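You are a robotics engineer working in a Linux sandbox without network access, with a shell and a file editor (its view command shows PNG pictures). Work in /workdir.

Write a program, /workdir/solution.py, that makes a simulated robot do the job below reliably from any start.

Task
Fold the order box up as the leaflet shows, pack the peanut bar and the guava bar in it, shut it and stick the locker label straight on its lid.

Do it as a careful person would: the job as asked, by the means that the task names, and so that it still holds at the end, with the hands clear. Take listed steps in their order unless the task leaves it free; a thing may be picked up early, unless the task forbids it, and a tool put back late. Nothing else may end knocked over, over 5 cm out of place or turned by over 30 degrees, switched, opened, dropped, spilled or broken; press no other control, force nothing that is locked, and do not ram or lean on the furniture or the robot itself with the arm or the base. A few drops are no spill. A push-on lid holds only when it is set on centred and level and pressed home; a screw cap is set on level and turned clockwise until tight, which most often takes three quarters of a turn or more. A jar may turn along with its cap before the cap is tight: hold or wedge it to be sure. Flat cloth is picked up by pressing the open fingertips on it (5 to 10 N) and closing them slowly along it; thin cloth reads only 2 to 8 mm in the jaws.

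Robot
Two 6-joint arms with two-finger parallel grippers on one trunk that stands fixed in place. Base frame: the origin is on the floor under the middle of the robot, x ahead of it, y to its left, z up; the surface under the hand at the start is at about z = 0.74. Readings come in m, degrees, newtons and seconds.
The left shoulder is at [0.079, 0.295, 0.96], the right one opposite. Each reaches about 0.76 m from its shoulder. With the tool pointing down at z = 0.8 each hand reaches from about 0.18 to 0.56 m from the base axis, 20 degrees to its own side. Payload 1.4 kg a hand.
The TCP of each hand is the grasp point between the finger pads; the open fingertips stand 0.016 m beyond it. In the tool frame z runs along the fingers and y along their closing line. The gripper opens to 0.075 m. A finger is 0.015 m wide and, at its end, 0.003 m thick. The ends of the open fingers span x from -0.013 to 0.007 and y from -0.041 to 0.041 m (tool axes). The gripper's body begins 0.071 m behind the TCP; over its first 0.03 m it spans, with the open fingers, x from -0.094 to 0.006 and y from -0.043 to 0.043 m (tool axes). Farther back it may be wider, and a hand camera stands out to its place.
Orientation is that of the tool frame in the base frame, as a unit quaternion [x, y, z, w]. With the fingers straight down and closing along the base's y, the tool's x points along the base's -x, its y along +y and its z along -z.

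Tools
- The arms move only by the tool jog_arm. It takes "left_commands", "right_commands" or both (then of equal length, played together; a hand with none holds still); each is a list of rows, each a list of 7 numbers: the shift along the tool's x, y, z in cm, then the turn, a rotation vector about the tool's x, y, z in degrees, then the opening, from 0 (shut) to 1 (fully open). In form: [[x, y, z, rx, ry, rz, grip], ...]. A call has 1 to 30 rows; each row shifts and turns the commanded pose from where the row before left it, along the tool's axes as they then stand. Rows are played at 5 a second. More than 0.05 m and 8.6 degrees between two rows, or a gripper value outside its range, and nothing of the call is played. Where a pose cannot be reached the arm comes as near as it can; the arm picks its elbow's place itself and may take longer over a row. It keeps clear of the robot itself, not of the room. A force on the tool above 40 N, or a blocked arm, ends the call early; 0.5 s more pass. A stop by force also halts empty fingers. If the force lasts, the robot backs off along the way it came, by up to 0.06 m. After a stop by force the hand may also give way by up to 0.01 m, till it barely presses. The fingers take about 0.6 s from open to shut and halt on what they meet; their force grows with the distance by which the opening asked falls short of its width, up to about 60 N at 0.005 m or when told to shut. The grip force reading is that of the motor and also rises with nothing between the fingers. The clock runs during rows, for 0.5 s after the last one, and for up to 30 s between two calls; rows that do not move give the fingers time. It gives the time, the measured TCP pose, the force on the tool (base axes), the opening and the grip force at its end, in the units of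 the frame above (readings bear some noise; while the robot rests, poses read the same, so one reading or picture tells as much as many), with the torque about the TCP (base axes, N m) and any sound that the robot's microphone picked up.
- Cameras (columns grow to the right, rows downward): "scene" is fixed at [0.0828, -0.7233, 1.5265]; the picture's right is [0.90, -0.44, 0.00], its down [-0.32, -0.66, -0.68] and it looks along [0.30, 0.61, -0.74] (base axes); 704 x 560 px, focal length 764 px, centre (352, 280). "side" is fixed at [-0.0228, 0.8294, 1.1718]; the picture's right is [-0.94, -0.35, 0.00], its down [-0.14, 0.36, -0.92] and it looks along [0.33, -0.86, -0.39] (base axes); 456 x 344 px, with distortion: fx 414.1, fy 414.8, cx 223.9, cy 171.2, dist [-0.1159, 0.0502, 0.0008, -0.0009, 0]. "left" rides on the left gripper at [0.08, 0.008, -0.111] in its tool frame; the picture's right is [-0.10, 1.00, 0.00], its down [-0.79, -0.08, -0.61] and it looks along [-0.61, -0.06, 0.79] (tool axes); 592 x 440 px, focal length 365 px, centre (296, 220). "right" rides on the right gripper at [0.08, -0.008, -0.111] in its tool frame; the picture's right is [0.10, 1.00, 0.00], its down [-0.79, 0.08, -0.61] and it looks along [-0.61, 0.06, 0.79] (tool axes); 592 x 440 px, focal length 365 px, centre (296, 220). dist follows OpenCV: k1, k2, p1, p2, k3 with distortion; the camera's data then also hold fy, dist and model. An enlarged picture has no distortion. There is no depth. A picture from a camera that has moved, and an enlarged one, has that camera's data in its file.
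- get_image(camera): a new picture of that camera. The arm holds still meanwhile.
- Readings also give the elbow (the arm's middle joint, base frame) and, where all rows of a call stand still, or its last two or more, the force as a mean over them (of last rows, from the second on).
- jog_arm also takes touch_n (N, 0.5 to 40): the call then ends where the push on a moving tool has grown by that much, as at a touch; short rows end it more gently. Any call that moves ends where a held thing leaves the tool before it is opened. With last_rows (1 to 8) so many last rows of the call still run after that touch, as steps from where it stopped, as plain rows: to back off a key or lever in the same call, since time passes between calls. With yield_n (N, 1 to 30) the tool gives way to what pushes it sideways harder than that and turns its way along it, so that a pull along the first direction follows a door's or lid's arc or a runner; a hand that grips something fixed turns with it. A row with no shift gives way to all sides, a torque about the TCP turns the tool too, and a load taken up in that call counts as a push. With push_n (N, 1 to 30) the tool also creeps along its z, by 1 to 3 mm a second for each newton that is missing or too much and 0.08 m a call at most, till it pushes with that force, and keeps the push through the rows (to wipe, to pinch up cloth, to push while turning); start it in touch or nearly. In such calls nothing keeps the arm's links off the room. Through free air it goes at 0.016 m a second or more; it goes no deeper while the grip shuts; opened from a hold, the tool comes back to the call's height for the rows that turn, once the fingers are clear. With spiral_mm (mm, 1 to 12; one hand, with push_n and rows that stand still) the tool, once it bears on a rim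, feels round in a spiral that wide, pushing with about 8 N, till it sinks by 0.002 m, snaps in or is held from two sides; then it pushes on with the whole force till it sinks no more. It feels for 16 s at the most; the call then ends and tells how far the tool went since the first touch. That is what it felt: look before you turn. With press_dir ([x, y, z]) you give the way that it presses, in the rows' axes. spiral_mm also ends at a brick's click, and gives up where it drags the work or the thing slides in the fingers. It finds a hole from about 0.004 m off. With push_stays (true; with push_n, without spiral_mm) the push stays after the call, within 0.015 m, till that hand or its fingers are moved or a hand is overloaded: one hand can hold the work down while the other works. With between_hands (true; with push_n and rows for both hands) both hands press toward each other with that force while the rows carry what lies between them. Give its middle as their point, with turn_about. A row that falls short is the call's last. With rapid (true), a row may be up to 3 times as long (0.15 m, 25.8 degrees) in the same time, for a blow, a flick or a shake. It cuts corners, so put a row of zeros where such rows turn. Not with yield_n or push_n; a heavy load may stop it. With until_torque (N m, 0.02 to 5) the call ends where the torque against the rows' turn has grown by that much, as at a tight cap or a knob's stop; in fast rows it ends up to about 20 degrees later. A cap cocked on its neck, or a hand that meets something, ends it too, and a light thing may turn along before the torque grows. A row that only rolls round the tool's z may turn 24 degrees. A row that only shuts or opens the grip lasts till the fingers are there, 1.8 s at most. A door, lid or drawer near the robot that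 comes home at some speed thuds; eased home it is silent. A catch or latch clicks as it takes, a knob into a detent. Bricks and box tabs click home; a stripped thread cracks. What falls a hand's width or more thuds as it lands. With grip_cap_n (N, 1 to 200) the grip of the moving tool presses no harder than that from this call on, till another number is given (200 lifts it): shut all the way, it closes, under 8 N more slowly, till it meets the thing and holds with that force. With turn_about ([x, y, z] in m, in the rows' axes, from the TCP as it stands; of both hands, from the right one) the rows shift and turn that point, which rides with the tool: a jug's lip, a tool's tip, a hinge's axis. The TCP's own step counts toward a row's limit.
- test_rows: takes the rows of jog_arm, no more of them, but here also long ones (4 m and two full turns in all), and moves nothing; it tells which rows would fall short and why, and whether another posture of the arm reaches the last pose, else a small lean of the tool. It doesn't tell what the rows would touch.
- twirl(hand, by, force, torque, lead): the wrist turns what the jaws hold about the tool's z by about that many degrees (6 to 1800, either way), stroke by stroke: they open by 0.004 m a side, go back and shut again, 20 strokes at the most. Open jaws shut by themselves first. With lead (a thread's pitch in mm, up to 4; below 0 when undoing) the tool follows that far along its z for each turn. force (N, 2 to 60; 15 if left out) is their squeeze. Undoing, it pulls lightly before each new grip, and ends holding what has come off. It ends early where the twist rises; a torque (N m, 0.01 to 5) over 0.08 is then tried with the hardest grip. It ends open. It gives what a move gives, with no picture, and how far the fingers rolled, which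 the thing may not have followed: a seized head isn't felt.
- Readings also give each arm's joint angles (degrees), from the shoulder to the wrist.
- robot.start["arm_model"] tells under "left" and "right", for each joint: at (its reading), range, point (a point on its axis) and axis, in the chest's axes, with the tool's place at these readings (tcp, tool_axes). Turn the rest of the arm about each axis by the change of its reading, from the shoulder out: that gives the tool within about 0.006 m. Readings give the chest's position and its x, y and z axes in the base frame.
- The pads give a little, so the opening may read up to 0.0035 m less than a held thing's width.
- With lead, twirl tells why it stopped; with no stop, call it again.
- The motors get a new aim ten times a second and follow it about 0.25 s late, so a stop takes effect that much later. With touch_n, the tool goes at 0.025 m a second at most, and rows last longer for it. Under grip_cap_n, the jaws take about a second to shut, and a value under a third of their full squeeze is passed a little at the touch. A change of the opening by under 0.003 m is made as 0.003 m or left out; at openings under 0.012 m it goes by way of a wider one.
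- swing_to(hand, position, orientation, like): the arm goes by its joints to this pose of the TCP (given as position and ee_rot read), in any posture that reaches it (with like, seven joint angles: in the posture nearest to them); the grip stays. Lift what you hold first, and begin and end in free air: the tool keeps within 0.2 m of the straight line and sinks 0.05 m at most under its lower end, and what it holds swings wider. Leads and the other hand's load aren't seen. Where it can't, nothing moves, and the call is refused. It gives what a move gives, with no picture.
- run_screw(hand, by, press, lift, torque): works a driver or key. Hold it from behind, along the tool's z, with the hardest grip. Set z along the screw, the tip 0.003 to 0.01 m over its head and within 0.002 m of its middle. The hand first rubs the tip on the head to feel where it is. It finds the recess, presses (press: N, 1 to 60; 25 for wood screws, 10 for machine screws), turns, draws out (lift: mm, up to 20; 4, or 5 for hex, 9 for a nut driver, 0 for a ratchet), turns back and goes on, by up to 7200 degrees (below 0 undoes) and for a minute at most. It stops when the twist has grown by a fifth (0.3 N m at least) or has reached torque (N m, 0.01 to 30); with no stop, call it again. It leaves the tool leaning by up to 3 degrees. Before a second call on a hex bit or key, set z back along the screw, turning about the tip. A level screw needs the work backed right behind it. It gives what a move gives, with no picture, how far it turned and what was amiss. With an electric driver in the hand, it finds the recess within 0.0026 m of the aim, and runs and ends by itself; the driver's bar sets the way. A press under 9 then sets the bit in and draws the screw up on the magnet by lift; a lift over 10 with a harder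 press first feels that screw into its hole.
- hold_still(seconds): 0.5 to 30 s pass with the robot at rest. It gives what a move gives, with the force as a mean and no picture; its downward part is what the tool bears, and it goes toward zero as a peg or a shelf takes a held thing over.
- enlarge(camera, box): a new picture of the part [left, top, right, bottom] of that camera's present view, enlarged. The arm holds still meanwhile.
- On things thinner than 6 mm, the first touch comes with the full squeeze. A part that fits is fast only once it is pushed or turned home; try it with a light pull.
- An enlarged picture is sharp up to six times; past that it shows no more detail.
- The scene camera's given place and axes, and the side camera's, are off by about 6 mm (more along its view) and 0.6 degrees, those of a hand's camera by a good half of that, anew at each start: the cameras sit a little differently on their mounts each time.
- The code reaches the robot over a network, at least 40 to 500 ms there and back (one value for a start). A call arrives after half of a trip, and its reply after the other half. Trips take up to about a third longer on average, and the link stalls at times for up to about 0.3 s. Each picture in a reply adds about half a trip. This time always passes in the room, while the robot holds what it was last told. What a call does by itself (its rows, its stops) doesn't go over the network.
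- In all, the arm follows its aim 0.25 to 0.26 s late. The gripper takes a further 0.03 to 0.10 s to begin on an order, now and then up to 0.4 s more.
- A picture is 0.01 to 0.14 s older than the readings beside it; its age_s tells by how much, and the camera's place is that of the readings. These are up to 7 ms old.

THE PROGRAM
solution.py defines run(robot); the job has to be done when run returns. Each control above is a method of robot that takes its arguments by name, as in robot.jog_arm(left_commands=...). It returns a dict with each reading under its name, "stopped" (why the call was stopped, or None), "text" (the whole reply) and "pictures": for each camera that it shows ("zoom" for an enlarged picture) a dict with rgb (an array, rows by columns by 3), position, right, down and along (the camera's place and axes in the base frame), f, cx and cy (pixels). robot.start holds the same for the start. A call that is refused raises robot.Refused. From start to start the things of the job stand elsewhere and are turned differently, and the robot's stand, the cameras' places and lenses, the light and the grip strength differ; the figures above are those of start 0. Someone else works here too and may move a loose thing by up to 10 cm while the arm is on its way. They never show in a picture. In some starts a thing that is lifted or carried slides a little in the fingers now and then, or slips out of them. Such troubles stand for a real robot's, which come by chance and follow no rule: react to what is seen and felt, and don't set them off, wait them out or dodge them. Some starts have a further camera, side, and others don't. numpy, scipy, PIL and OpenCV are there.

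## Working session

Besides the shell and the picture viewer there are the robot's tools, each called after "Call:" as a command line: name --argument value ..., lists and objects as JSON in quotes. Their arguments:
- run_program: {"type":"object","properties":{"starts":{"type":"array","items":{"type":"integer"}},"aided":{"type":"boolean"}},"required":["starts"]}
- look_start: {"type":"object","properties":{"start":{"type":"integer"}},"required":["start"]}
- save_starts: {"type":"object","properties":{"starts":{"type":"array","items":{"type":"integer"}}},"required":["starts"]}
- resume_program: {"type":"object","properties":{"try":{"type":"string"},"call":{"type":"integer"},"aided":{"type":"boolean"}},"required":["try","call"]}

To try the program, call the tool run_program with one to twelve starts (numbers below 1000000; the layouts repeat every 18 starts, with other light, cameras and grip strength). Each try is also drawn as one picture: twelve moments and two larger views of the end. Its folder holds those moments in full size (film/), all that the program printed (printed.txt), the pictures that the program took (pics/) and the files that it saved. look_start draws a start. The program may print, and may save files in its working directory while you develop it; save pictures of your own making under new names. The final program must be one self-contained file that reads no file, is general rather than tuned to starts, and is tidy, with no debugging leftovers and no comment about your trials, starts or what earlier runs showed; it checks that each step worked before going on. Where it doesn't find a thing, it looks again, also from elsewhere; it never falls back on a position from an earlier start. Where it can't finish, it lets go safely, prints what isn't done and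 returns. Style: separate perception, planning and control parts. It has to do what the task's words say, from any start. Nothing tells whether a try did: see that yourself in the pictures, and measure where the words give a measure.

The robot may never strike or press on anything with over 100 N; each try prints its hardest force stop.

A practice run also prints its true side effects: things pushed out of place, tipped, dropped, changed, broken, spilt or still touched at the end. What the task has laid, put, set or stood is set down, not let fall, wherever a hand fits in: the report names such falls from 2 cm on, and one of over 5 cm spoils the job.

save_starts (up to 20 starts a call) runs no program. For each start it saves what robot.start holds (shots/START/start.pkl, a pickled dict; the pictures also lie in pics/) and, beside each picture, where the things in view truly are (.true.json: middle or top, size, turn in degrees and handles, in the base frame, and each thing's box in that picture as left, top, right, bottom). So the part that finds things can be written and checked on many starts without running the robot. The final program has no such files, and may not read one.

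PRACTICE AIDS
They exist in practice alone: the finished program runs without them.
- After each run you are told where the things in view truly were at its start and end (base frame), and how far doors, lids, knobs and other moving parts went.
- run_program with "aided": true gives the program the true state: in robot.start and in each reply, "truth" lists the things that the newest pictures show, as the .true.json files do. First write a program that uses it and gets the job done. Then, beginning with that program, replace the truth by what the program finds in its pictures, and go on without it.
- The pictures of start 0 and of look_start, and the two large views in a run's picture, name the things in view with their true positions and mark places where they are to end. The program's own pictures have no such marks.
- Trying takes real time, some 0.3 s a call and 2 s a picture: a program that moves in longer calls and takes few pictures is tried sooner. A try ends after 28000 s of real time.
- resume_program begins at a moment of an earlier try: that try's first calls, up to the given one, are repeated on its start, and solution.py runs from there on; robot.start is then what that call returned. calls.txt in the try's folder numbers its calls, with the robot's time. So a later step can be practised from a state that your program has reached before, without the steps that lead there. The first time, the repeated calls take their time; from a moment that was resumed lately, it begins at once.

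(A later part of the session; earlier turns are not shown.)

```bash
cd /workdir && cat src/c0_world.py src/c2_vision.py src/g2_eyes.py
```

```text
# ----------------------------------------------------------------------------------------------
# The work place
# ----------------------------------------------------------------------------------------------

BARS = ("peanut bar", "guava bar")
BAR = np.array([0.085, 0.052, 0.017])
FEEDER = np.array([0.143, 0.12, 0.075])  # with the label that stands out from it
SHELF_FRONT, SHELF_TOP = 0.15, 0.894  # both arms stand on this shelf


class Failure(Exception):
    """A step that didn't work or can't be made."""


@dataclass
class Block:
    frame: np.ndarray
    half: np.ndarray
    berth: float = 0.025  # the room that an arm should leave to it
    weight: float = 4.0

    def gaps(self, balls):
        local = np.abs(apply(inv(self.frame).astype(np.float32), balls[0])) - np.float32(self.half)
        x, y, z = np.moveaxis(local, -1, 0)
        outside = np.sqrt(np.maximum(x, 0) ** 2 + np.maximum(y, 0) ** 2 + np.maximum(z, 0) ** 2)
        return outside + np.minimum(np.maximum(np.maximum(x, y), z), 0) - balls[1]


class World:
    """What is known of the work place."""

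    crease_strength = 0.9  # N m for each metre of crease

    def __init__(self):
        self.box = None
        self.angles = dict.fromkeys(PANELS, 0.0)
        self.worked = set()  # the creases that have been bent since they were last seen
        self.fast = set()  # and those that can't move any more
        self.bars = {}  # the poses of those that aren't packed
        self.carried = None
        self.label = None  # its pose on the feeder, with x toward the feeder
        self.leaflet = None
        self.table_edge = None

    def blocks(self):
        """The things that stand in an arm's way, apart from the box."""
        blocks = {name: Block(bar, BAR / 2, 0.012, 2.0) for name, bar in self.bars.items() if name != self.carried}
        if self.label is not None:
            blocks["feeder"] = Block(self.label @ pose(p=(0.048, 0, -FEEDER[2] / 2)), FEEDER / 2)
        if self.leaflet is not None:
            blocks["leaflet"] = Block(self.leaflet @ pose(rot(Y, 20)) @ pose(p=(0.05, 0, 0.14)), np.array([0.05, 0.23, 0.15]))
        return blocks

    def frames(self, **moved):
        return panel_frames({**self.angles, **moved}, self.box)

    def corners(self):
        return np.vstack([apply(frame, PANELS[name].outline) for name, frame in self.frames().items()])
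# ==============================================================================================
# PERCEPTION: the box and its creases by their edges, the other things by their colours
# ==============================================================================================

COARSE = 4  # pixels to one of those in which areas are compared


class View:
    """A picture, in colours that make the table white, and the place that it was taken from."""

    def __init__(self, picture, place, white, doubt=(0.2, 0.02), robot=np.zeros((0, 4))):
        self.place, self.f, self.centre = place, picture["f"], np.array([picture["cx"], picture["cy"]])
        self.image = (cv2.GaussianBlur(picture["rgb"].astype(np.float32), (0, 0), 0.7) + 4) / np.float32(white)
        self.doubt = doubt  # by how many mm and degrees the place may be off
        self.robot, self.cardness = self._areas(robot)

    def _areas(self, balls):
        """Coarse maps: of where the robot is in the picture, and of card (1) against other things (-1)."""
        colours = self.image[::COARSE, ::COARSE]
        middles, card = apply(inv(self.place), balls[:, :3]), is_card(colours)
        tangents = np.sqrt(np.maximum(dot(middles, middles) - balls[:, 3] ** 2, 0))
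        robot = ~card & (self.rays() @ middles.T > np.where(tangents > 0.03, tangents, np.inf)).any(axis=2)
        return np.float32(robot), np.float32(np.where(card, 1, (robot | (colours[..., 1] < 0.3)) - 1))

    def rays(self):
        """The sight lines of the coarse maps, in the camera's axes."""
        pixels = np.indices(self.image.shape[1::-1]).T[::COARSE, ::COARSE]
        return unit(np.dstack([(pixels - self.centre) / self.f, np.ones(pixels.shape[:2])]))

    def project(self, points):
        seen = apply(inv(self.place), points)
        return self.centre + self.f * seen[..., :2] / np.maximum(seen[..., 2:], 0.001)

    def sample(self, pixels, image=None):
        """The values at pixels that are given as an array of rows; near zero outside the picture."""
        return cv2.remap(self.image if image is None else image, np.clip(pixels, -9, 9999).astype(np.float32), None,
                         cv2.INTER_LINEAR, borderValue=(1e-3,) * 3)


def tints(colours):
    """How far the colours are from white toward yellow, and from yellow toward red."""
    return np.log(colours[..., 0] / colours[..., 2]), np.log(colours[..., 0] / colours[..., 1])


def is_card(colours):
    warm, red = tints(colours)
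    return (warm > 0.24) & (warm < 0.8) & (np.abs(red - 0.39 * warm) < 0.075) & (colours[..., 1] > 0.12)


def hull_planes(outline, count=14):
    """The lines round a panel, as rows (a, b, c) with a x + b y + c > 0 inside."""
    corners = cv2.convexHull(outline[:, :2].astype(np.float32))[:, 0]
    inward = unit((np.roll(corners, -1, axis=0) - corners) @ [[0, 1], [-1, 0]])
    return np.resize(np.column_stack([inward, -(corners * inward).sum(axis=1)]), (count, 3))


def lineage(name):
    return [name] + lineage(PANELS[name].parent) if name in PANELS else []


NAMES = list(PANELS)
BORDERS = np.array([hull_planes(panel.outline) for panel in PANELS.values()], np.float32)
CARRIES = np.array([[crease in lineage(name) for name in NAMES] for crease in NAMES])
EDGE_PANEL = np.concatenate([[i] * len(panel.edges) for i, panel in enumerate(PANELS.values())])
EDGES = np.vstack([panel.edges for panel in PANELS.values()])


def cast(frames, eye, points):
    """For each panel and each sight line to a point, the share of the way at which they meet."""
    axes = frames[:, :3, :3]
    start = np.einsum("pi,pij->pj", eye - frames[:, :3, 3], axes).astype(np.float32)[..., None]
    way = np.swapaxes(axes, 1, 2).astype(np.float32) @ (points - eye).T.astype(np.float32)
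    share = -start[:, 2] / (way[:, 2] + 1e-9)
    spot = start + share[:, None] * way
    spot[:, 2] = 1
    return np.where(((BORDERS @ spot).min(axis=1) > 0) & (share > 0), share, np.inf)


class Sighting:
    """The edges of the box that a view should show, and where within some mm of there it shows them."""

    def __init__(self, view, frames, reach, stride=1):
        frames, eye = np.array(list(frames.values())), view.place[:3, 3]
        panel, edges = EDGE_PANEL[::stride], EDGES[::stride]
        axes, cut = frames[panel, :3, :3], edges[:, 6] > 0
        points = np.einsum("nij,nj->ni", axes, edges[:, :3]) + frames[panel, :3, 3]
        outward, ray = np.einsum("nij,nj->ni", axes, edges[:, 3:6]), unit(points - eye)
        face = axes[..., 2] * -np.sign(dot(axes[..., 2], ray))[:, None]
        across = np.cross(ray, np.cross(face, outward))
        length, across = np.linalg.norm(across, axis=1), unit(across)
        points = points + np.where(cut[:, None], face, across) * CARD / 2
        before = cast(frames, eye, points - 0.002 * across)
        before[panel, np.arange(len(panel))] = np.inf
        free = np.isinf(cast(frames, eye, points + 0.005 * across).min(axis=0))
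        pixels = view.project(points)
        keep = ((before.min(axis=0) > 0.999) & (cut | free) & (length > 0.25) & (dot(across, outward) > 0.2)
                & ((pixels > 2) & (pixels < np.array(view.image.shape[1::-1]) - 3)).all(axis=1))
        keep[0] = True
        self.panel, self.points, self.across, self.length = panel[keep], points[keep], across[keep], length[keep] * stride
        strip = np.maximum(0, -dot(face, across) * cut)[keep] * CARD / MM
        self._match(view, pixels[keep], strip, free[keep], reach)

    def _match(self, view, pixels, strip, free, reach):
        """Goes across each edge, from the card's face outward, to where its colour ends."""
        normal = view.project(self.points + MM * self.across) - pixels
        self.pixel = 1 / np.maximum(np.linalg.norm(normal, axis=1), 1e-6)
        step, rows = np.maximum(reach / 10, 0.7 * self.pixel), np.arange(len(pixels))
        spots = pixels[:, None] + (normal * step[:, None])[:, None] * np.arange(-15, 26)[:, None]
        line, robot = view.sample(spots), view.sample(spots / COARSE, view.robot) > 0.5
        at, card = np.arange(4, 27), is_card(line)
        offsets = np.outer(step, at - 15)
        contrast = np.abs((line[:, at + 1] - line[:, at - 1]) / line[:, at - 3]).max(axis=2)
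        unrest = np.abs(line[:, at - 4, 1] / line[:, at - 3, 1] - 1)
        beyond = np.minimum(at + 3 + np.round(strip / step).astype(int)[:, None], 40)
        able = card[:, at - 3] & card[:, at - 4] & ~(robot[:, at + 4] & (line[:, at + 4, 1] < 0.5)) & ~(free[:, None] & card[rows[:, None], beyond])
        able &= (contrast > 0.04 + 2.5 * unrest) & (np.abs(offsets) <= reach + step[:, None] / 2)
        able[:, 1:-1] &= (contrast[:, 1:-1] >= contrast[:, :-2]) & (contrast[:, 1:-1] >= contrast[:, 2:])
        merit = able * np.minimum(contrast, 0.15) * (1 - 0.5 * np.abs(offsets) / (reach + step[:, None]))
        best = 1 + merit[:, 1:-1].argmax(axis=1)
        a, b, c = (contrast[rows, best + i] for i in (-1, 0, 1))
        self.offset = offsets[rows, best] + step * np.clip((a - c) / np.minimum(2 * (a - 2 * b + c), -1e-6), -1, 1)
        self.found = able[rows, best]
        self.blur = strip * (strip < 2 * np.maximum(self.pixel, step))
        self.covered = ~self.found & (robot[:, 10] | robot[:, 20] | ~card[:, 10] & (line[:, 10, 1] < 0.35))

    def score(self, reach):
        """For each edge point, how well the picture bears it out; the dark robot may cover it."""
        return self.length * (self.found * (1 - 0.6 * np.minimum(1, (self.offset / reach) ** 2)) - 0.4 * ~self.covered)


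def covered_card(view, frames):
    """The square mm of card in a view that the box's panels cover, less those of other things."""
    mask = np.zeros_like(view.cardness)
    for name, frame in frames.items():
        corners = view.project(apply(frame, PANELS[name].outline)) / COARSE
        cv2.fillPoly(mask, [np.int32(np.round(np.clip(corners, -9999, 9999)))], 1.0)
    return (mask * view.cardness).sum() * (COARSE * gap(view.place, frames["bottom"])[0] / view.f / MM) ** 2


AREA = 60  # the square mm of silhouette that count as much as one edge point
MARGIN = 5  # the edge points by which a guess has to beat the state that is expected
FOCUS = pose(p=(0.0, 0.0, 0.13))  # a camera's misplacement is reckoned at this point before it


def misplaced(place, values):
    return place @ FOCUS @ nudge(values) @ inv(FOCUS)


class Fit:
    """The place of the box, its creases and the places of the cameras, drawn onto the edges in pictures."""

    def __init__(self, views, box, angles):
        self.views, self.box, self.angles = views, box, dict(angles)
        self.given = [view.place for view in views]
        self.nudges = np.zeros((len(views), 6))

    def sightings(self, reach, stride=1, **moved):
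        frames = panel_frames({**self.angles, **moved}, self.box)
        return [Sighting(view, frames, reach, stride) for view in self.views]

    def score(self, reach, **moved):
        """How well edges and silhouettes agree with the pictures if these creases are so."""
        frames = panel_frames({**self.angles, **moved}, self.box)
        return sum(Sighting(view, frames, reach, 2).score(reach).sum() + covered_card(view, frames) / AREA for view in self.views)

    def choose(self, states, reach):
        """Takes the best of these states of some creases, if it is clearly better than the present one."""
        scores = [self.score(reach) + MARGIN] + [self.score(reach, **state) for state in states]
        self.angles.update([{}, *states][np.argmax(scores)])

    def refine(self, reaches, box_doubt, crease_doubts):
        """Each doubt tells by how many mm or degrees that value may be off."""
        creases = [NAMES.index(name) for name in crease_doubts]
        doubts = np.r_[box_doubt, box_doubt, box_doubt / 2, list(crease_doubts.values()),
                       np.repeat([view.doubt for view in self.views], 3)]
        shared = 3 + len(creases)
        values = np.r_[np.zeros(shared), self.nudges.ravel()]
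        for reach in reaches:
            firmness, pull = np.diag(doubts ** -2.0), -values / doubts ** 2
            frames = panel_frames(self.angles, self.box)
            for i, (view, seen) in enumerate(zip(self.views, self.sightings(reach))):
                points, across, offset, panel = (a[seen.found] for a in (seen.points, seen.across, seen.offset, seen.panel))

                def turning(frame, pivot):
                    return np.cross(points - apply(frame, pivot), across) @ frame[:3, :3] * np.radians(1) / MM

                J = np.zeros((len(points), len(values)))
                J[:, :2], J[:, 2] = across[:, :2], turning(self.box, 0 * Z)[:, 2]
                for column, (name, crease) in enumerate(zip(crease_doubts, creases), 3):
                    J[:, column] = turning(frames[name], PANELS[name].pivot) @ PANELS[name].axis * CARRIES[crease, panel]
                J[:, shared + 6 * i:][:, :6] = -np.hstack([across @ view.place[:3, :3], turning(view.place, FOCUS[:3, 3])])
                spread = (np.maximum(0.5 * seen.pixel, reach / 5) + seen.blur)[seen.found]
                weight = seen.length[seen.found] / (spread ** 2 + offset ** 2 / 3) / 10
                firmness, pull = firmness + J.T * weight @ J, pull + J.T * weight @ offset
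            change = np.linalg.solve(firmness, pull)
            values, self.box = values + change, slid(self.box, change)
            self.angles.update({name: np.clip(self.angles[name] + by, *bend_range(name)) for name, by in zip(crease_doubts, change[3:])})
            self.nudges = values[shared:].reshape(-1, 6)
            for view, given, by in zip(self.views, self.given, self.nudges):
                view.place = misplaced(given, by)
        self.spread = np.linalg.inv(firmness)
        return self

    def tally(self):
        """For each panel, how many of its edge points are found where they should be, and how many should be seen."""
        return sum(np.array([np.bincount(seen.panel, seen.length * kind, len(NAMES)) for kind in (seen.found, ~seen.covered)])
                   for seen in self.sightings(2.5))

    def support(self):
        """How many edge points are found where they should be, and what share that is."""
        good, total = self.tally().sum(axis=1)
        return good, good / (total + 1)


def guesses(name):
    """The states in which a crease may be after it has been worked; those of a side wall go together."""
    if name.endswith("outer"):
        sprung = [(outer, *rest) for outer in np.arange(0, 91, 7.5) for rest in ((1, 1), (14, 1), (36, 62), (50, 63), (55, 35))]
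        return [dict(zip(side_panels(name.split()[0]), state)) for state in sprung + [(90, 70, 110), (90, 90, 90)]]
    return [] if name.endswith(("top", "inner")) else [{name: angle} for angle in np.arange(*bend_range(name), 5)]


def fit_box(views, box, angles, doubtful, fast=(), reach=8):
    """The doubtful creases may be at any angle, the fast ones are as given, and the others are about so."""
    fit = Fit(views, box, angles)
    doubts = {name: 8.0 if name in doubtful else 3.0 if abs(angles[name]) > 5 else 0.5 for name in NAMES if name not in fast}
    fit.refine((reach, (reach + 5) / 2, 5), reach, doubts)
    for name in doubtful:
        fit.choose(guesses(name), 4)
        fit.refine((5, 3), 3, doubts)
    for name, good, total in zip(NAMES, *fit.tally()):
        if name.endswith(("wing", "ear", "tuck")) and name in doubts and total > 20 + 4 * good:
            fit.choose(guesses(name), 4)
    return fit.refine((4, 3, 2), 3, doubts)
def around(points, margin):
    return (np.reshape(points, (-1, 1, 3)) + margin * np.vstack([np.eye(3), -np.eye(3)])).reshape(-1, 3)


# Heading, lean and height of the left hand in the shots from which its arm is measured
SHOTS = [(-20, (10, 5), 0.17), (-90, (0, 0), 0.08), (-90, (-20, 25), 0.04), (-50, (20, 0), 0.03), (0, (-25, 0), 0.05),
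         (10, (0, 35), 0.04), (60, (15, 20), 0.08), (80, (-10, 10), 0.03)]
SEARCHED = [np.array([x, y, TABLE]) for y in (0.35, 0.52, 0.1, -0.15, -0.35) for x in (0.35, 0.52)]


class Eyes:
    """Takes pictures and keeps what is known of the work place up to date."""

    def __init__(self, hands):
        self.hands, self.body, self.world = hands, hands.body, hands.world
        self.first = self.body.robot.start["pictures"]
        self.fixed = {camera: np.eye(4) for camera in ("scene", "side") if camera in self.first}  # how each is misplaced
        self.white = {}

    def place(self, camera):
        if camera in SIDES:
            return self.body.arms[camera].tip @ self.body.arms[camera].model.mount
        return self.fixed[camera] @ camera_pose(self.first[camera])

    def view(self, camera, points=None):
        """A new view, enlarged to what it shows of these points."""
        first, size = self.first[camera], np.array(self.first[camera]["rgb"].shape[1::-1])
        low, high = 0 * size, size
        if points is not None:
            seen = apply(inv(self.place(camera)), points)
            pixels = np.clip([first["cx"], first["cy"]] + first["f"] * seen[:, :2] / np.maximum(seen[:, 2:], 0.001), 0, size)
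            if np.ptp(pixels, axis=0).min() > 15:
                low, high = pixels.min(axis=0), pixels.max(axis=0)
        picture = self.body.call("enlarge", camera=camera, box=[int(a) for a in (*low, *high)])["pictures"]["zoom"]
        if camera not in self.white:
            self.white[camera] = table_colour(picture)
        robot = np.vstack([np.column_stack(arm_balls(arm.chain, arm.true_joints, arm.opening)) for arm in self.body.arms.values()])
        return View(picture, self.place(camera), self.white[camera], (1.2, 0.4) if camera in SIDES else (0.2, 0.02), robot)

    def find_blank(self):
        """Finds the flat blank, and from it how the fixed cameras sit."""
        world = self.world
        for cameras in (["scene"], list(self.first)):
            views = [self.view(camera, around(WORK_AREA, 0.15)) for camera in cameras]
            fit = Fit(views[:1], search_box(views, world.angles, np.arange(-180, 180, 6)), world.angles)
            count, share = fit.refine((25, 16, 12, 8, 5, 3), 30, {}).support()
            if count > 80 and share > 0.45:
                break
        else:
            raise Failure("the flat box isn't seen")
        world.box = fit.box
        for camera in list(self.fixed):
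            fit = self._shot(self.view(camera, around(world.corners(), 0.03)), (7, 0.7))
            if fit:
                self.fixed[camera] = fit.views[0].place @ inv(camera_pose(self.first[camera]))
            elif camera != "scene":
                del self.fixed[camera]

    def _shot(self, view, doubt):
        """The fit of a camera's place to the flat blank; None if too little of that is seen."""
        view.doubt = doubt
        aligned = copy(view)
        aligned.place = align_to_blank(view, self.world.box)
        fits = [Fit([start], self.world.box, self.world.angles).refine((30, 22, 16, 11, 7, 5, 3, 2, 1.5, 1.5), 0.001, {})
                for start in (view, aligned)]
        fit = max(fits, key=lambda fit: np.prod(fit.support()))
        count, share = fit.support()
        return fit if count > 45 and share > 0.6 else None

    def measure_arms(self):
        """Learns the arms' errors from shots of the flat blank that each hand takes."""
        hands, world, shots = self.hands, self.world, {}
        for side in SIDES * 3:
            if side not in shots:
                taken = [shot for way in SHOTS for shot in self._take_shot(side, *way)]
                hands.park(side)
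                if self.look(list(self.fixed)) < 0.0015 and len(taken) >= 5:
                    shots[side] = taken
        if len(shots) < 2:
            raise Failure("the hands' cameras don't show the flat box")
        shift, self.misfit = calibrate({side: arm.model for side, arm in hands.arms.items()}, shots, world.box)
        self.fixed = {camera: shift @ misplacement for camera, misplacement in self.fixed.items()}
        world.box = shift @ world.box
        for arm in hands.arms.values():
            arm.aim, arm.aimed_q = arm.tip, arm.q.copy()
        hands.park(*SIDES)

    def _take_shot(self, side, heading, lean, height):
        arm, mirror, moves = self.body.arms[side], SIGN[side], []
        for ahead, aside, less in product((-0.05, -0.02, 0.01, 0.04), (0.0, 0.04, 0.08, 0.12), (0, 10, 25)):
            R = hand(mirror * (heading - less * np.sign(heading)), (lean[0], mirror * lean[1]))
            tip = pose(R, (self.world.box @ BLANK_MIDDLE)[:3, 3] + [ahead, mirror * aside, height])
            moves.append(Move(side, [Step(tip, WIDEST)], 3 * ahead - 5 * aside + less / 30))
        try:
            self.hands.travel(side, self.hands.planner.best(moves, ()).steps[0].tip, WIDEST)
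        except Failure:
            return []
        fit = self._shot(self.view(side), (12, 4))
        return [(arm.q.copy(), arm.slip.copy(), fit)] if fit else []

    def survey(self):
        """Finds all that lies and stands round the box."""
        world = self.world
        views = [self.view(camera) for camera in ("scene", *SIDES)]
        world.table_edge = max(find_table_edge(view) for view in views)
        feet = (find_leaflet(view) for view in in_turn(views, map(self.view, self._from_above(list(SEARCHED)))))
        world.leaflet = next((foot for foot in feet if foot is not None), None)
        world.label = self.locate("label", world.label)
        for name in BARS:
            world.bars[name] = self.locate(name, world.bars.get(name))
        self.hands.park(*SIDES)

    def _from_above(self, places):
        """Takes a hand to look down on each place of a list, which may grow meanwhile, and names its camera."""
        for _ in range(14):
            if places:
                place, ways = places.pop(0), product(SIDES, range(-90, 91, 30), leans(0, 20, 35, 50))
                moves = [Move(side, [Step(pose(hand(heading, lean), place) @ pose(p=(0.03, 0, -0.19)), WIDEST)],
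                              np.hypot(*lean) / 40 + self.hands.planner.random.random() / 2) for side, heading, lean in ways]
                try:
                    move = self.hands.planner.best(moves, (), limit=3.0)
                    self.hands.approach(move)
                except Failure:
                    continue
                yield move.side

    def spot(self, camera, name, near=None, height=None, glimpses=None):
        """The pose of a bar or the label as one camera shows it, or None. Where only a part of it shows, that is a glimpse."""
        height = height or LOOKS[name][2]
        found = None if near is None else fit_thing(self.view(camera, around(near[:3, 3], 0.08)), name, height)
        if found is None:
            for place, _ in patches(self.view(camera), name, height)[:1]:
                found = fit_thing(self.view(camera, around(place[:3, 3], 0.09)), name, height)
                if glimpses is not None:
                    glimpses.insert(0, place[:3, 3])
        if name in BARS and near is not None and found is not None and found[:3, 0] @ near[:3, 0] < 0:
            found = slid(found, (0, 0, 180))
        return found

    def locate(self, name, near=None, first=()):
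        places = ([] if near is None else [near[:3, 3]]) + SEARCHED[::-1 if name == "label" else 1]
        for camera in in_turn(first, self.fixed, self._from_above(places)):
            found = self.spot(camera, name, near, glimpses=places)
            if found is not None:
                return found
        raise Failure("the %s isn't seen" % name)

    def is_in_box(self, name):
        middle = self.world.box[:3, 3]
        for camera in in_turn(SIDES, self.fixed, self._from_above([middle])):
            for place, _ in patches(self.view(camera, around(middle, 0.12)), name, TABLE + CARD + BAR[2])[:1]:
                if (np.abs((inv(self.world.box) @ place)[:2, 3]) < (0.05, 0.078)).all():
                    return True
        return False

    def held_strip(self, guess):
        return fit_strip([self.view(camera, around(guess[:3, 3], 0.07)) for camera in (*self.fixed, *SIDES)], guess)

    def label_on(self, lid):
        """The pose of the label if it is seen on the lid, else None."""
        for camera in in_turn(self.fixed, SIDES):
            label = self.spot(camera, "label", lid, lid[2, 3])
            if label is not None and gap(label, lid)[0] < 0.04:
                return label
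        return None

    def look(self, cameras=None, reach=8):
        """Measures the box and its creases, and tells how far it has moved."""
        world = self.world
        cameras, doubtful = cameras or [*self.fixed, *SIDES], [name for name in NAMES if name in world.worked - world.fast]
        fit = fit_box([self.view(camera, around(world.corners(), 0.04)) for camera in cameras], world.box, world.angles, doubtful, world.fast, reach)
        if fit.support()[1] < 0.55:
            views = [self.view(camera, around(world.corners(), 0.12)) for camera in cameras]
            box = search_box(views, world.angles, yaw_of(world.box) + np.arange(-42, 43, 6))
            other = fit_box(views, box, world.angles, doubtful, world.fast, 20)
            fit = other if other.support()[1] > fit.support()[1] + 0.05 else fit
            if fit.support()[1] < 0.3:
                raise Failure("the box isn't seen")
        distance = apart(fit.box, world.box)
        world.box, world.angles, world.worked = fit.box, fit.angles, set()
        return distance
```

```bash
cd /workdir && cat src/d_plan.py src/f0_poses.py src/g1_hands.py
```

```text
# ==============================================================================================
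# PLANNING: the room that arms and things take up, and the choice among ways to make a move
# ==============================================================================================

def chain_of_balls(a, b, count):
    return np.linspace(a, b, count) / 1000


FINGER_BALLS = np.vstack([chain_of_balls((3, 1.5, 12, 3), (0, 3, -10, 6), 3),
                          chain_of_balls((-3, 1.5, 12, 3), (-17, 3, -11, 6), 3),
                          chain_of_balls((-2, 5, -22, 8), (-7, 12, -52, 13), 3),
                          chain_of_balls((-22, 5, -23, 8), (-42, 10, -52, 13), 3),
                          chain_of_balls((-25, 12, -54, 13), (-80, 8, -62, 12), 3)])
HAND_BALLS = np.vstack([chain_of_balls((x, -30, -77, 17), (x, 30, -77, 17), 3) for x in (-80, -44, -9)]
                       + [chain_of_balls((-44, 0, -105, 32), (-44, 0, -180, 32), 4),
                          chain_of_balls((-80, 0, -100, 15), (-80, 0, -100, 15), 1),
                          chain_of_balls((0, 0, -122, 9), (65, 0, -122, 9), 5)])
CAMERA_BALL = np.array([0.088, 0.009, -0.122, 0.019])
LINK_BALLS = {3: np.vstack([chain_of_balls((74, 0, 58, 34), (74, 0, 76, 34), 2),
                            chain_of_balls((7, 0, 0, 50), (52, 0, 70, 32), 3)]),
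              2: chain_of_balls((58, 0, 59, 36), (247, 0, 64, 46), 6),
              1: chain_of_balls((0, 0, 140, 45), (-10, 0, 305, 80), 4)}
FINGERS = 2 * len(FINGER_BALLS)  # the first balls of an arm cover its fingers,
FINGER_ENDS = 12  # and the first of those the fingers' ends
HAND = FINGERS + len(HAND_BALLS) + 1


def arm_balls(chain, q, opening):
    """The middles and radii of balls that cover an arm, for any number of postures."""
    frames = chain.frames(q)
    mirror = np.tile([[1, 1, 1, 1], [1, -1, 1, 1]], (len(FINGER_BALLS), 1))
    hand = np.vstack([np.repeat(FINGER_BALLS, 2, axis=0) * mirror, HAND_BALLS, CAMERA_BALL * [1, SIGN[chain.side], 1, 1]])
    spread = np.zeros((HAND, 3))
    spread[:FINGERS, 1] = mirror[:, 1] / 2
    middles = [apply(frames[-1] @ TIP_TO_TCP, hand[:, :3] + np.asarray(opening)[..., None, None] * spread)]
    middles += [apply(frames[link], balls[:, :3]) for link, balls in LINK_BALLS.items()]
    radii = np.concatenate([hand[:, 3]] + [balls[:, 3] for balls in LINK_BALLS.values()])
    return np.concatenate(middles, axis=-2).astype(np.float32), radii.astype(np.float32)


def ball_gaps(a, b):
    """For each posture in a, the least room between its balls and any of those in b."""
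    here, there = a[0].reshape(-1, 3), b[0].reshape(-1, 3)
    squares = (here ** 2).sum(1)[:, None] + (there ** 2).sum(1) - 2 * here @ there.T
    room = (np.sqrt(np.abs(squares)) - np.resize(b[1], len(there))).min(axis=1)
    return (room.reshape(a[0].shape[:-1]) - a[1]).min(axis=-1)


SHELF = Block(pose(p=(SHELF_FRONT - 0.12, 0.0, SHELF_TOP - 0.1)), np.array([0.12, 0.49, 0.1]), 0.03, 6.0)
SHOULDERS = {side: Block(pose(p=ARM_BASE[side] + [0.01, 0, -0.01]), np.array([0.05, 0.05, 0.06]), 0.03, 6.0)
             for side in SIDES}
ARM_BERTH = 0.035
LEAST_ROOM = 0.008  # nearer to itself than this, the robot cuts a move short


def panel_block(name, frame):
    outline = PANELS[name].outline
    low, high = outline.min(axis=0), outline.max(axis=0)
    if name.endswith("wing"):
        low = low + [0.015, 0, 0]
    weight = {"ear": 0.7, "tuck": 1.0, "wing": 4.0}.get(name.split()[-1], 1.5)
    return Block(frame @ pose(p=(low + high) / 2), (high - low) / 2 + [0, 0, CARD / 2], 0.012, weight)


def crowding(room, berth):
    return np.maximum(0, 1 - room / berth) ** 2


@dataclass
class Step:
    """A waypoint of the fingertips."""
    tip: np.ndarray
    opening: float = 0.0
    push: np.ndarray = field(default_factory=lambda: np.zeros(3))  # the force that they exert there
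    angles: dict = field(default_factory=dict)  # the creases that have moved by then
    pace: float = 0.008  # the way covered in one row
    exact: bool = False  # whether the arm is trimmed onto this step before it goes on
    dwell: float = 0.0  # the seconds for which it then waits, so that a crease sets
    tracked: bool = False  # whether what the load takes from this step is made up in the next
    squeeze: float = 0.0  # if given, the fingers take their opening at rest, and from then on grip no harder than this
    check: bool = False  # whether the move goes on from here only once the outcome has been checked
    box: np.ndarray = None  # where the box is by then, if it is taken along


@dataclass
class Move:
    side: str
    steps: list
    cost: float = 0.0
    note: object = None
    pinches: list = None  # the panels between the fingers of a hand that holds the box


class Planner:
    def __init__(self, world, arms):
        self.world, self.arms = world, arms
        self.random = np.random.default_rng(0)

    def obstacles(self, step):
        world = self.world
        blocks = dict(world.blocks(), shelf=SHELF)
        if world.box is not None:
            frames = panel_frames({**world.angles, **step.angles}, world.box if step.box is None else step.box)
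            blocks.update({name: panel_block(name, frame) for name, frame in frames.items()})
        return blocks

    def gaps(self, balls, step, touched):
        """The room that each posture leaves to each obstacle at a step. Fingers may meet the touched ones,
        and their ends may come close to whatever lies flat."""
        gaps = {"table": (balls[0][..., FINGER_ENDS:, 2] - balls[1][FINGER_ENDS:]).min(axis=-1) - TABLE}
        blocks = {"table": Block(np.eye(4), np.zeros(3), 0.012)}
        for name, block in self.obstacles(step).items():
            flat = block.frame[2, 3] + np.abs(block.frame[2, :3]) @ block.half < TABLE + 0.006
            if not flat:
                blocks[name] = block
                gaps[name] = block.gaps(balls)[..., FINGER_ENDS if touched is None else FINGERS * (name in touched):].min(axis=-1)
        return gaps, blocks

    def as_read(self, side, q, pushes=None):
        """The joint angles that the robot reads in true postures, or that it is asked for to push there."""
        lead = 0.0 if pushes is None else np.einsum("...i,...ij", pushes, AS_BUILT[side].give(q))
        return q - self.arms[side].model.offsets + lead

    def own_room(self, side, q, openings, pushes=None):
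        """The room between each posture and the robot's stand, as the robot itself reckons it."""
        balls = arm_balls(AS_BUILT[side], self.as_read(side, q, pushes), openings)
        return np.minimum(SHELF.gaps(balls).min(axis=-1), SHOULDERS[side].gaps(balls)[..., :HAND].min(axis=-1))

    def costs(self, side, tips, openings, pushes, steps, touched):
        """How cramped each row of tip poses is, apart from the other arm; and its joint angles."""
        chain = self.arms[side].chain
        q = chain.inverse(tips)
        margin = np.minimum(joint_margin(self.as_read(side, q)), joint_margin(self.as_read(side, q, pushes)) + 3).min(axis=1)
        steady = np.nan_to_num(np.abs(np.diff(q, axis=1, prepend=q[:, :1]))).max(axis=(1, 2)) < 120
        able = np.flatnonzero((margin > 0) & steady)
        costs = np.full(len(tips), np.inf)
        if len(able):
            openings = np.broadcast_to(openings, q.shape[:2])[able]
            middles, radii = arm_balls(chain, q[able], openings)
            worst = {}
            for i, step in enumerate(steps):
                gaps, blocks = self.gaps((middles[:, min(i, middles.shape[1] - 1)], radii), step, touched)
                for name, block in blocks.items():
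                    worst[name] = np.maximum(worst.get(name, 0), block.weight * crowding(gaps[name], block.berth))
            own = self.own_room(side, q[able], openings, pushes[able]).min(axis=1)
            total = sum(worst.values()) + 1.5 * crowding(margin[able], 12.0) + 6 * crowding(own, 0.025)
            costs[able] = np.where(own > LEAST_ROOM, total, np.inf)
        return costs, q

    def ranked(self, moves, touched):
        """The moves that can be made, cheapest first, each with its joint angles."""
        found = []
        for side in SIDES:
            own = [move for move in moves if move.side == side]
            if own:
                tips = np.array([[step.tip for step in move.steps] for move in own])
                openings = np.array([[step.opening for step in move.steps] for move in own])
                pushes = np.array([[step.push for step in move.steps] for move in own])
                costs, q = self.costs(side, tips, openings, pushes, own[0].steps, touched)
                found += [(replace(m, cost=m.cost + c), j) for m, c, j in zip(own, costs, q) if np.isfinite(c)]
        if not found:
            raise Failure("no arm reaches there")
        return sorted(found, key=lambda entry: entry[0].cost)

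    def between_arms(self, side, q, openings, other_q, other_openings, pushes=None, other_pushes=None, berth=ARM_BERTH):
        """The cost of each posture of one arm beside all the given postures of the other."""
        other = OTHER[side]
        true = ball_gaps(arm_balls(self.arms[side].chain, q, openings),
                         arm_balls(self.arms[other].chain, other_q, other_openings))
        read = ball_gaps(arm_balls(AS_BUILT[side], self.as_read(side, q), openings),
                         arm_balls(AS_BUILT[other], self.as_read(other, other_q), other_openings))
        if pushes is not None:
            read = np.minimum(read, ball_gaps(arm_balls(AS_BUILT[side], self.as_read(side, q, pushes), openings),
                                              arm_balls(AS_BUILT[other], self.as_read(other, other_q, other_pushes), other_openings)))
        return 6 * crowding(np.minimum(true, read), berth) + 20 * (read < LEAST_ROOM)

    def best(self, moves, touched, limit=np.inf):
        move = self.ranked(moves, touched)[0][0]
        if move.cost > limit:
            raise Failure("there is no room for the hand")
        return move

    def least_cost(self, moves, touched):
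        try:
            return self.ranked(moves, touched)[0][0].cost
        except Failure:
            return np.inf

    def best_beside(self, moves, touched, other, berth=ARM_BERTH):
        """The best move that keeps clear of the other hand's."""
        other_q = self.arms[other.side].chain.inverse(np.array([step.tip for step in other.steps]))

        def cost(entry):
            (move, q), pair = entry, (entry[0], other)
            openings, pushes = ([np.array([getattr(step, part) for step in m.steps]) for m in pair] for part in ("opening", "push"))
            return move.cost + self.between_arms(move.side, q, openings[0], other_q, openings[1], *pushes, berth).max()

        return min(self.ranked(moves, touched)[:45], key=cost)[0]

    def best_with_hold(self, moves, touched, holds):
        """The best move together with a way for the other hand to hold the box down meanwhile."""
        ranked, best = self.ranked(moves, touched), None
        for side in SIDES:
            own = [entry for entry in ranked if entry[0].side == side][:25]
            options = [hold for hold in holds if hold.side != side]
            if not own or not options or own[0][0].cost > ranked[0][0].cost + 3:
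                continue
            states = options[0].steps[-1:] + [step for step in own[0][0].steps if step.angles and step.box is None]
            tips = np.array([hold.steps[-1].tip for hold in options])
            spans = np.array([hold.steps[-1].opening for hold in options])
            pushes = np.array([[hold.steps[-1].push] for hold in options])
            costs, q = self.costs(OTHER[side], tips[:, None], spans[:, None], pushes, states, options[0].pinches)
            costs += [hold.cost for hold in options]
            fair = np.argsort(costs)[:min(150, np.isfinite(costs).sum())]
            for move, joints in own:
                if not len(fair) or (best and move.cost + costs[fair[0]] >= best[0]):
                    break
                twist = np.max([np.abs(np.cross(s.tip[:3, 3] - tips[fair, :3, 3], s.push)[:, 2]) for s in move.steps], 0)
                total = move.cost + costs[fair] + (twist / (0.35 + 3 * spans[fair])) ** 4 + self.between_arms(
                    OTHER[side], q[fair, 0], spans[fair], joints, np.array([step.opening for step in move.steps]),
                    options[0].steps[-1].push, np.array([step.push for step in move.steps]))
                if best is None or total.min() < best[0]:
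                    best = (total.min(), move, options[fair[total.argmin()]])
        if best is None:
            raise Failure("the box can't be held there")
        return replace(best[1], cost=best[0]), best[2]

    def way(self, side, goal, opening, load=None):
        """Tip poses that lead through free air from where the arm is aimed to the goal."""
        arm, other = self.arms[side], self.arms[OTHER[side]]
        ends = arm.chain.inverse(np.array([arm.aim, goal]))
        if np.isnan(ends).any():
            raise Failure("out of the arm's reach")
        s = np.linspace(0, 1, 25)[:, None]
        bends = np.hstack([6.75 * s * (1 - s) ** 2, 6.75 * s ** 2 * (1 - s)])
        straight = arm.chain.forward(ends[0] + s * (ends[1] - ends[0]))
        length = np.linalg.norm(np.diff(straight[:, :3, 3], axis=0), axis=1).sum()
        best, reach = (np.inf, np.zeros((2, 3)), None), min(0.06, 0.01 + length / 3)
        detours = np.array([[Z * a, Z * b] for a, b in ((0, 0), (1, 1), (2, 0.3), (0.3, 2), (2, 2))]) * reach * 0.6
        for tolerated in [0.4] * 4 + [2.0] * 8:
            q = arm.chain.inverse(shifted(straight, bends @ detours))
            for detour, path in zip(detours, q):
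                cost = 4 * np.linalg.norm(detour, axis=1).sum()
                if cost < best[0] and joint_margin(self.as_read(side, path[2:-2])).min() > -2:
                    cost += self._way_cost(side, path[1:-1], opening, other, load)
                    best = min(best, (cost, detour, path), key=lambda entry: entry[0])
            if best[0] - 4 * np.linalg.norm(best[1], axis=1).sum() < tolerated:
                break
            detours = best[1] + reach * self.random.normal(size=(14, 2, 3)) * 0.7
        if best[2] is None:
            raise Failure("no free way for the arm")
        return best[2], best[0]

    def _way_cost(self, side, path, opening, other, load):
        chain = self.arms[side].chain
        balls = arm_balls(chain, path, opening)
        if load is not None:
            balls = (np.concatenate([balls[0], apply(chain.forward(path), load[:, :3])], axis=1),
                     np.concatenate([balls[1], load[:, 3]]))
        gaps, blocks = self.gaps(balls, Step(None), ())
        gaps["table"] = balls[0][..., 2].min(axis=-1) - TABLE - 0.012
        costs = sum(2 * block.weight * crowding(gaps[name], block.berth + 0.006) for name, block in blocks.items())
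        costs += 10 * crowding(self.own_room(side, path, opening), 0.03)
        return (costs + self.between_arms(side, path, opening, other.true_joints, other.opening)).sum() / 2
DOWN = np.diag([-1.0, 1.0, -1.0])


def hand(heading, lean=(0.0, 0.0)):
    """A hand's orientation: its body lies toward the heading from its fingers, and its wrist
    leans by so many degrees toward x and y."""
    return rotvec(np.radians([-lean[1], lean[0], 0.0])) @ rot(Z, heading) @ DOWN


def leans(*sizes, count=8):
    return [size * np.array([cos(a), sin(a)]) for size in sizes for a in np.arange(count if size else 1) * 360 / count]


def standing(R, point, opening=0.0):
    """The tip pose above a point at which the lowest corner of the fingers is at its height."""
    return pose(R, point + Z * (max(-0.006 * R[2, 0], 0.006 * R[2, 0]) + (opening / 2 + 0.003) * abs(R[2, 1])))
MIDDLE = np.array([0.38, 0.04, TABLE])  # of the work place


def lookout(side, bearing, distance=0.28):
    """A tip pose beside the work place from which the hand's camera looks over it."""
    way = np.array([cos(bearing), SIGN[side] * sin(bearing), 0.0])
    return pose(hand(SIGN[side] * bearing + 180, 30 * way), MIDDLE + distance * way + 0.19 * Z)


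def sections(move):
    """The steps of a move, parted after each one at which the outcome is checked."""
    ends = [0] + [i + 1 for i, step in enumerate(move.steps[:-1]) if step.check] + [None]
    return [move.steps[a:b] for a, b in zip(ends, ends[1:])]


def moved(steps, by):
    return [replace(step, tip=by @ step.tip, push=by[:3, :3] @ step.push) for step in steps]


class Hands:
    """Planned moves of the two hands."""

    def __init__(self, body, world):
        self.body, self.world, self.arms = body, world, body.arms
        self.planner = Planner(world, body.arms)
        self.holding = None
        self.rests = {side: self._rests(side) for side in SIDES}

    def _rests(self, side):
        """The lookouts at which an arm may wait, each at the cost of what it hides from the scene camera."""
        eye, chain, moves = self.body.robot.start["pictures"]["scene"]["position"], self.arms[side].chain, []
        spots = MIDDLE + np.array(list(product((-0.07, 0.07), (-0.15, 0, 0.15), (0, 0.12))))
        sight = spots[:, None] + unit(eye - spots)[:, None] * np.arange(0, 0.8, 0.02)[:, None]
        for bearing, distance in product(range(70, 125, 10), (0.28, 0.34, 0.5, 0.62)):
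            tip = lookout(side, bearing, distance)
            room = ball_gaps((sight, 0.0), arm_balls(chain, np.nan_to_num(chain.inverse(tip)), WIDEST))
            moves.append(Move(side, [Step(tip, WIDEST)], 5 * np.mean(room < 0) + ((bearing - 95) / 50) ** 2 + distance + 2 * (distance > 0.4)))
        return moves

    def travel(self, side, goal, opening=None, load=None):
        arm = self.arms[side]
        opening = arm.aimed_opening if opening is None else opening
        joints, _ = self.planner.way(side, goal, max(opening, arm.opening), load)
        tips = arm.chain.forward(joints)
        progress = np.r_[0, np.cumsum([max(d / 0.03, a / 6.5) for d, a in map(gap, tips[:-1], tips[1:])])]
        count = int(progress[-1]) + 2
        marks = np.r_[np.arange(1, count - 1), count - 1.3, count - 1] / (count - 1) * progress[-1]
        joints = np.array([np.interp(marks, progress, column) for column in joints.T]).T
        openings = np.interp(marks, [0, progress[-1] * 0.8 + 1e-9], [arm.aimed_opening, opening])
        arm.trim = np.zeros(6)
        self.body.follow(**{side: [Step(tip, o, pace=0.04) for tip, o in zip(arm.chain.forward(joints), openings)]})
        self.body.check_arrival(side)

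    def is_at(self, move):
        return gap(self.arms[move.side].aim, move.steps[0].tip)[0] < 0.01

    def rest(self, move):
        if not self.is_at(move):
            self.travel(move.side, move.steps[0].tip, WIDEST)

    def park(self, *sides):
        for side in sides:
            self.rest(self.planner.best(self.rests[side], ()))

    def approach(self, move):
        """Brings a hand to the start of its move; the other one gets out of its way unless it holds the box."""
        if not self.holding:
            self.rest(self.planner.best_beside(self.rests[OTHER[move.side]], (), move, 0.05))
        self.travel(move.side, move.steps[0].tip, move.steps[0].opening)

    def with_present(self, holds):
        """The holds, and the one that is already taken if it is like one of them."""
        is_alike = self.holding and any((hold.side, hold.note) == (self.holding.side, self.holding.note) for hold in holds)
        return holds + [replace(self.holding, cost=-0.3)] if is_alike else holds

    def has_hold(self, hold):
        return bool(self.holding and hold) and self.holding.side == hold.side and self.holding.steps is hold.steps

    def take_hold(self, hold):
        self.lead(hold.side, hold.steps)
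        self.holding = hold

    def let_go(self):
        if self.holding:
            (first, *_, last), side, self.holding = self.holding.steps, self.holding.side, None
            opening = [Step(last.tip, first.opening, squeeze=FULL_GRIP)] * (first.opening != last.opening)
            self.lead(side, [Step(last.tip, last.opening), *opening, first])

    def withdraw(self, side):
        """Takes a hand off whatever it bears on or pinches."""
        arm = self.arms[side]
        if self.holding and self.holding.side == side:
            self.let_go()
        elif not any(map(self.is_at, self.rests[side])):
            tip, opening = arm.tip, min(arm.opening + 0.015, WIDEST)
            steps = [Step(tip, arm.aimed_opening), Step(tip, opening, squeeze=FULL_GRIP)]
            moves = [Move(side, steps + [Step(shifted(drawn_back(tip, s * back), s * up * Z), opening) for s in (0.5, 1.0)], -back)
                     for back, up in ((0.06, 0.0), (0.05, 0.02), (0.025, 0.04), (0.0, 0.05), (0.02, 0.0), (0.0, 0.02))]
            self.lead(side, self.planner.best(moves, None).steps)

    def lead(self, side, steps):
        arm, stretch = self.arms[side], []
        for step, following in zip(steps, steps[1:] + [None]):
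            self.world.angles.update(step.angles)
            self.world.worked.update(step.angles)
            if step.box is not None:
                self.world.box = step.box
            if step.squeeze:
                self.body.squeeze(side, step.squeeze, step.opening)
                continue
            stretch.append(step)
            if step.exact or step.dwell or step.tracked or not following or following.squeeze:
                arm.trim = arm.trim * stretch[0].tracked
                for part in [stretch] + [[step, step]] * bool(step.tracked and step.dwell):
                    self.body.follow(**{side: part}, **self._bracing(side, part))
                    if step.tracked:
                        arm.make_up(0.7)
                stretch = []
            if step.exact:
                self.body.settle(side)
            if step.dwell:
                self.body.call("hold_still", seconds=step.dwell)

    def _bracing(self, side, steps):
        """Steps for the holding hand, which takes up a part of the other's sideways push."""
        if not self.holding or self.holding.side == side:
            return {}
        held = self.holding.steps[-1]
        pushes = [step.push * [0.5, 0.5, 0] for step in steps]
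        return {OTHER[side]: [replace(held, push=held.push - p / max(1, np.linalg.norm(p) / 6)) for p in pushes]}
```

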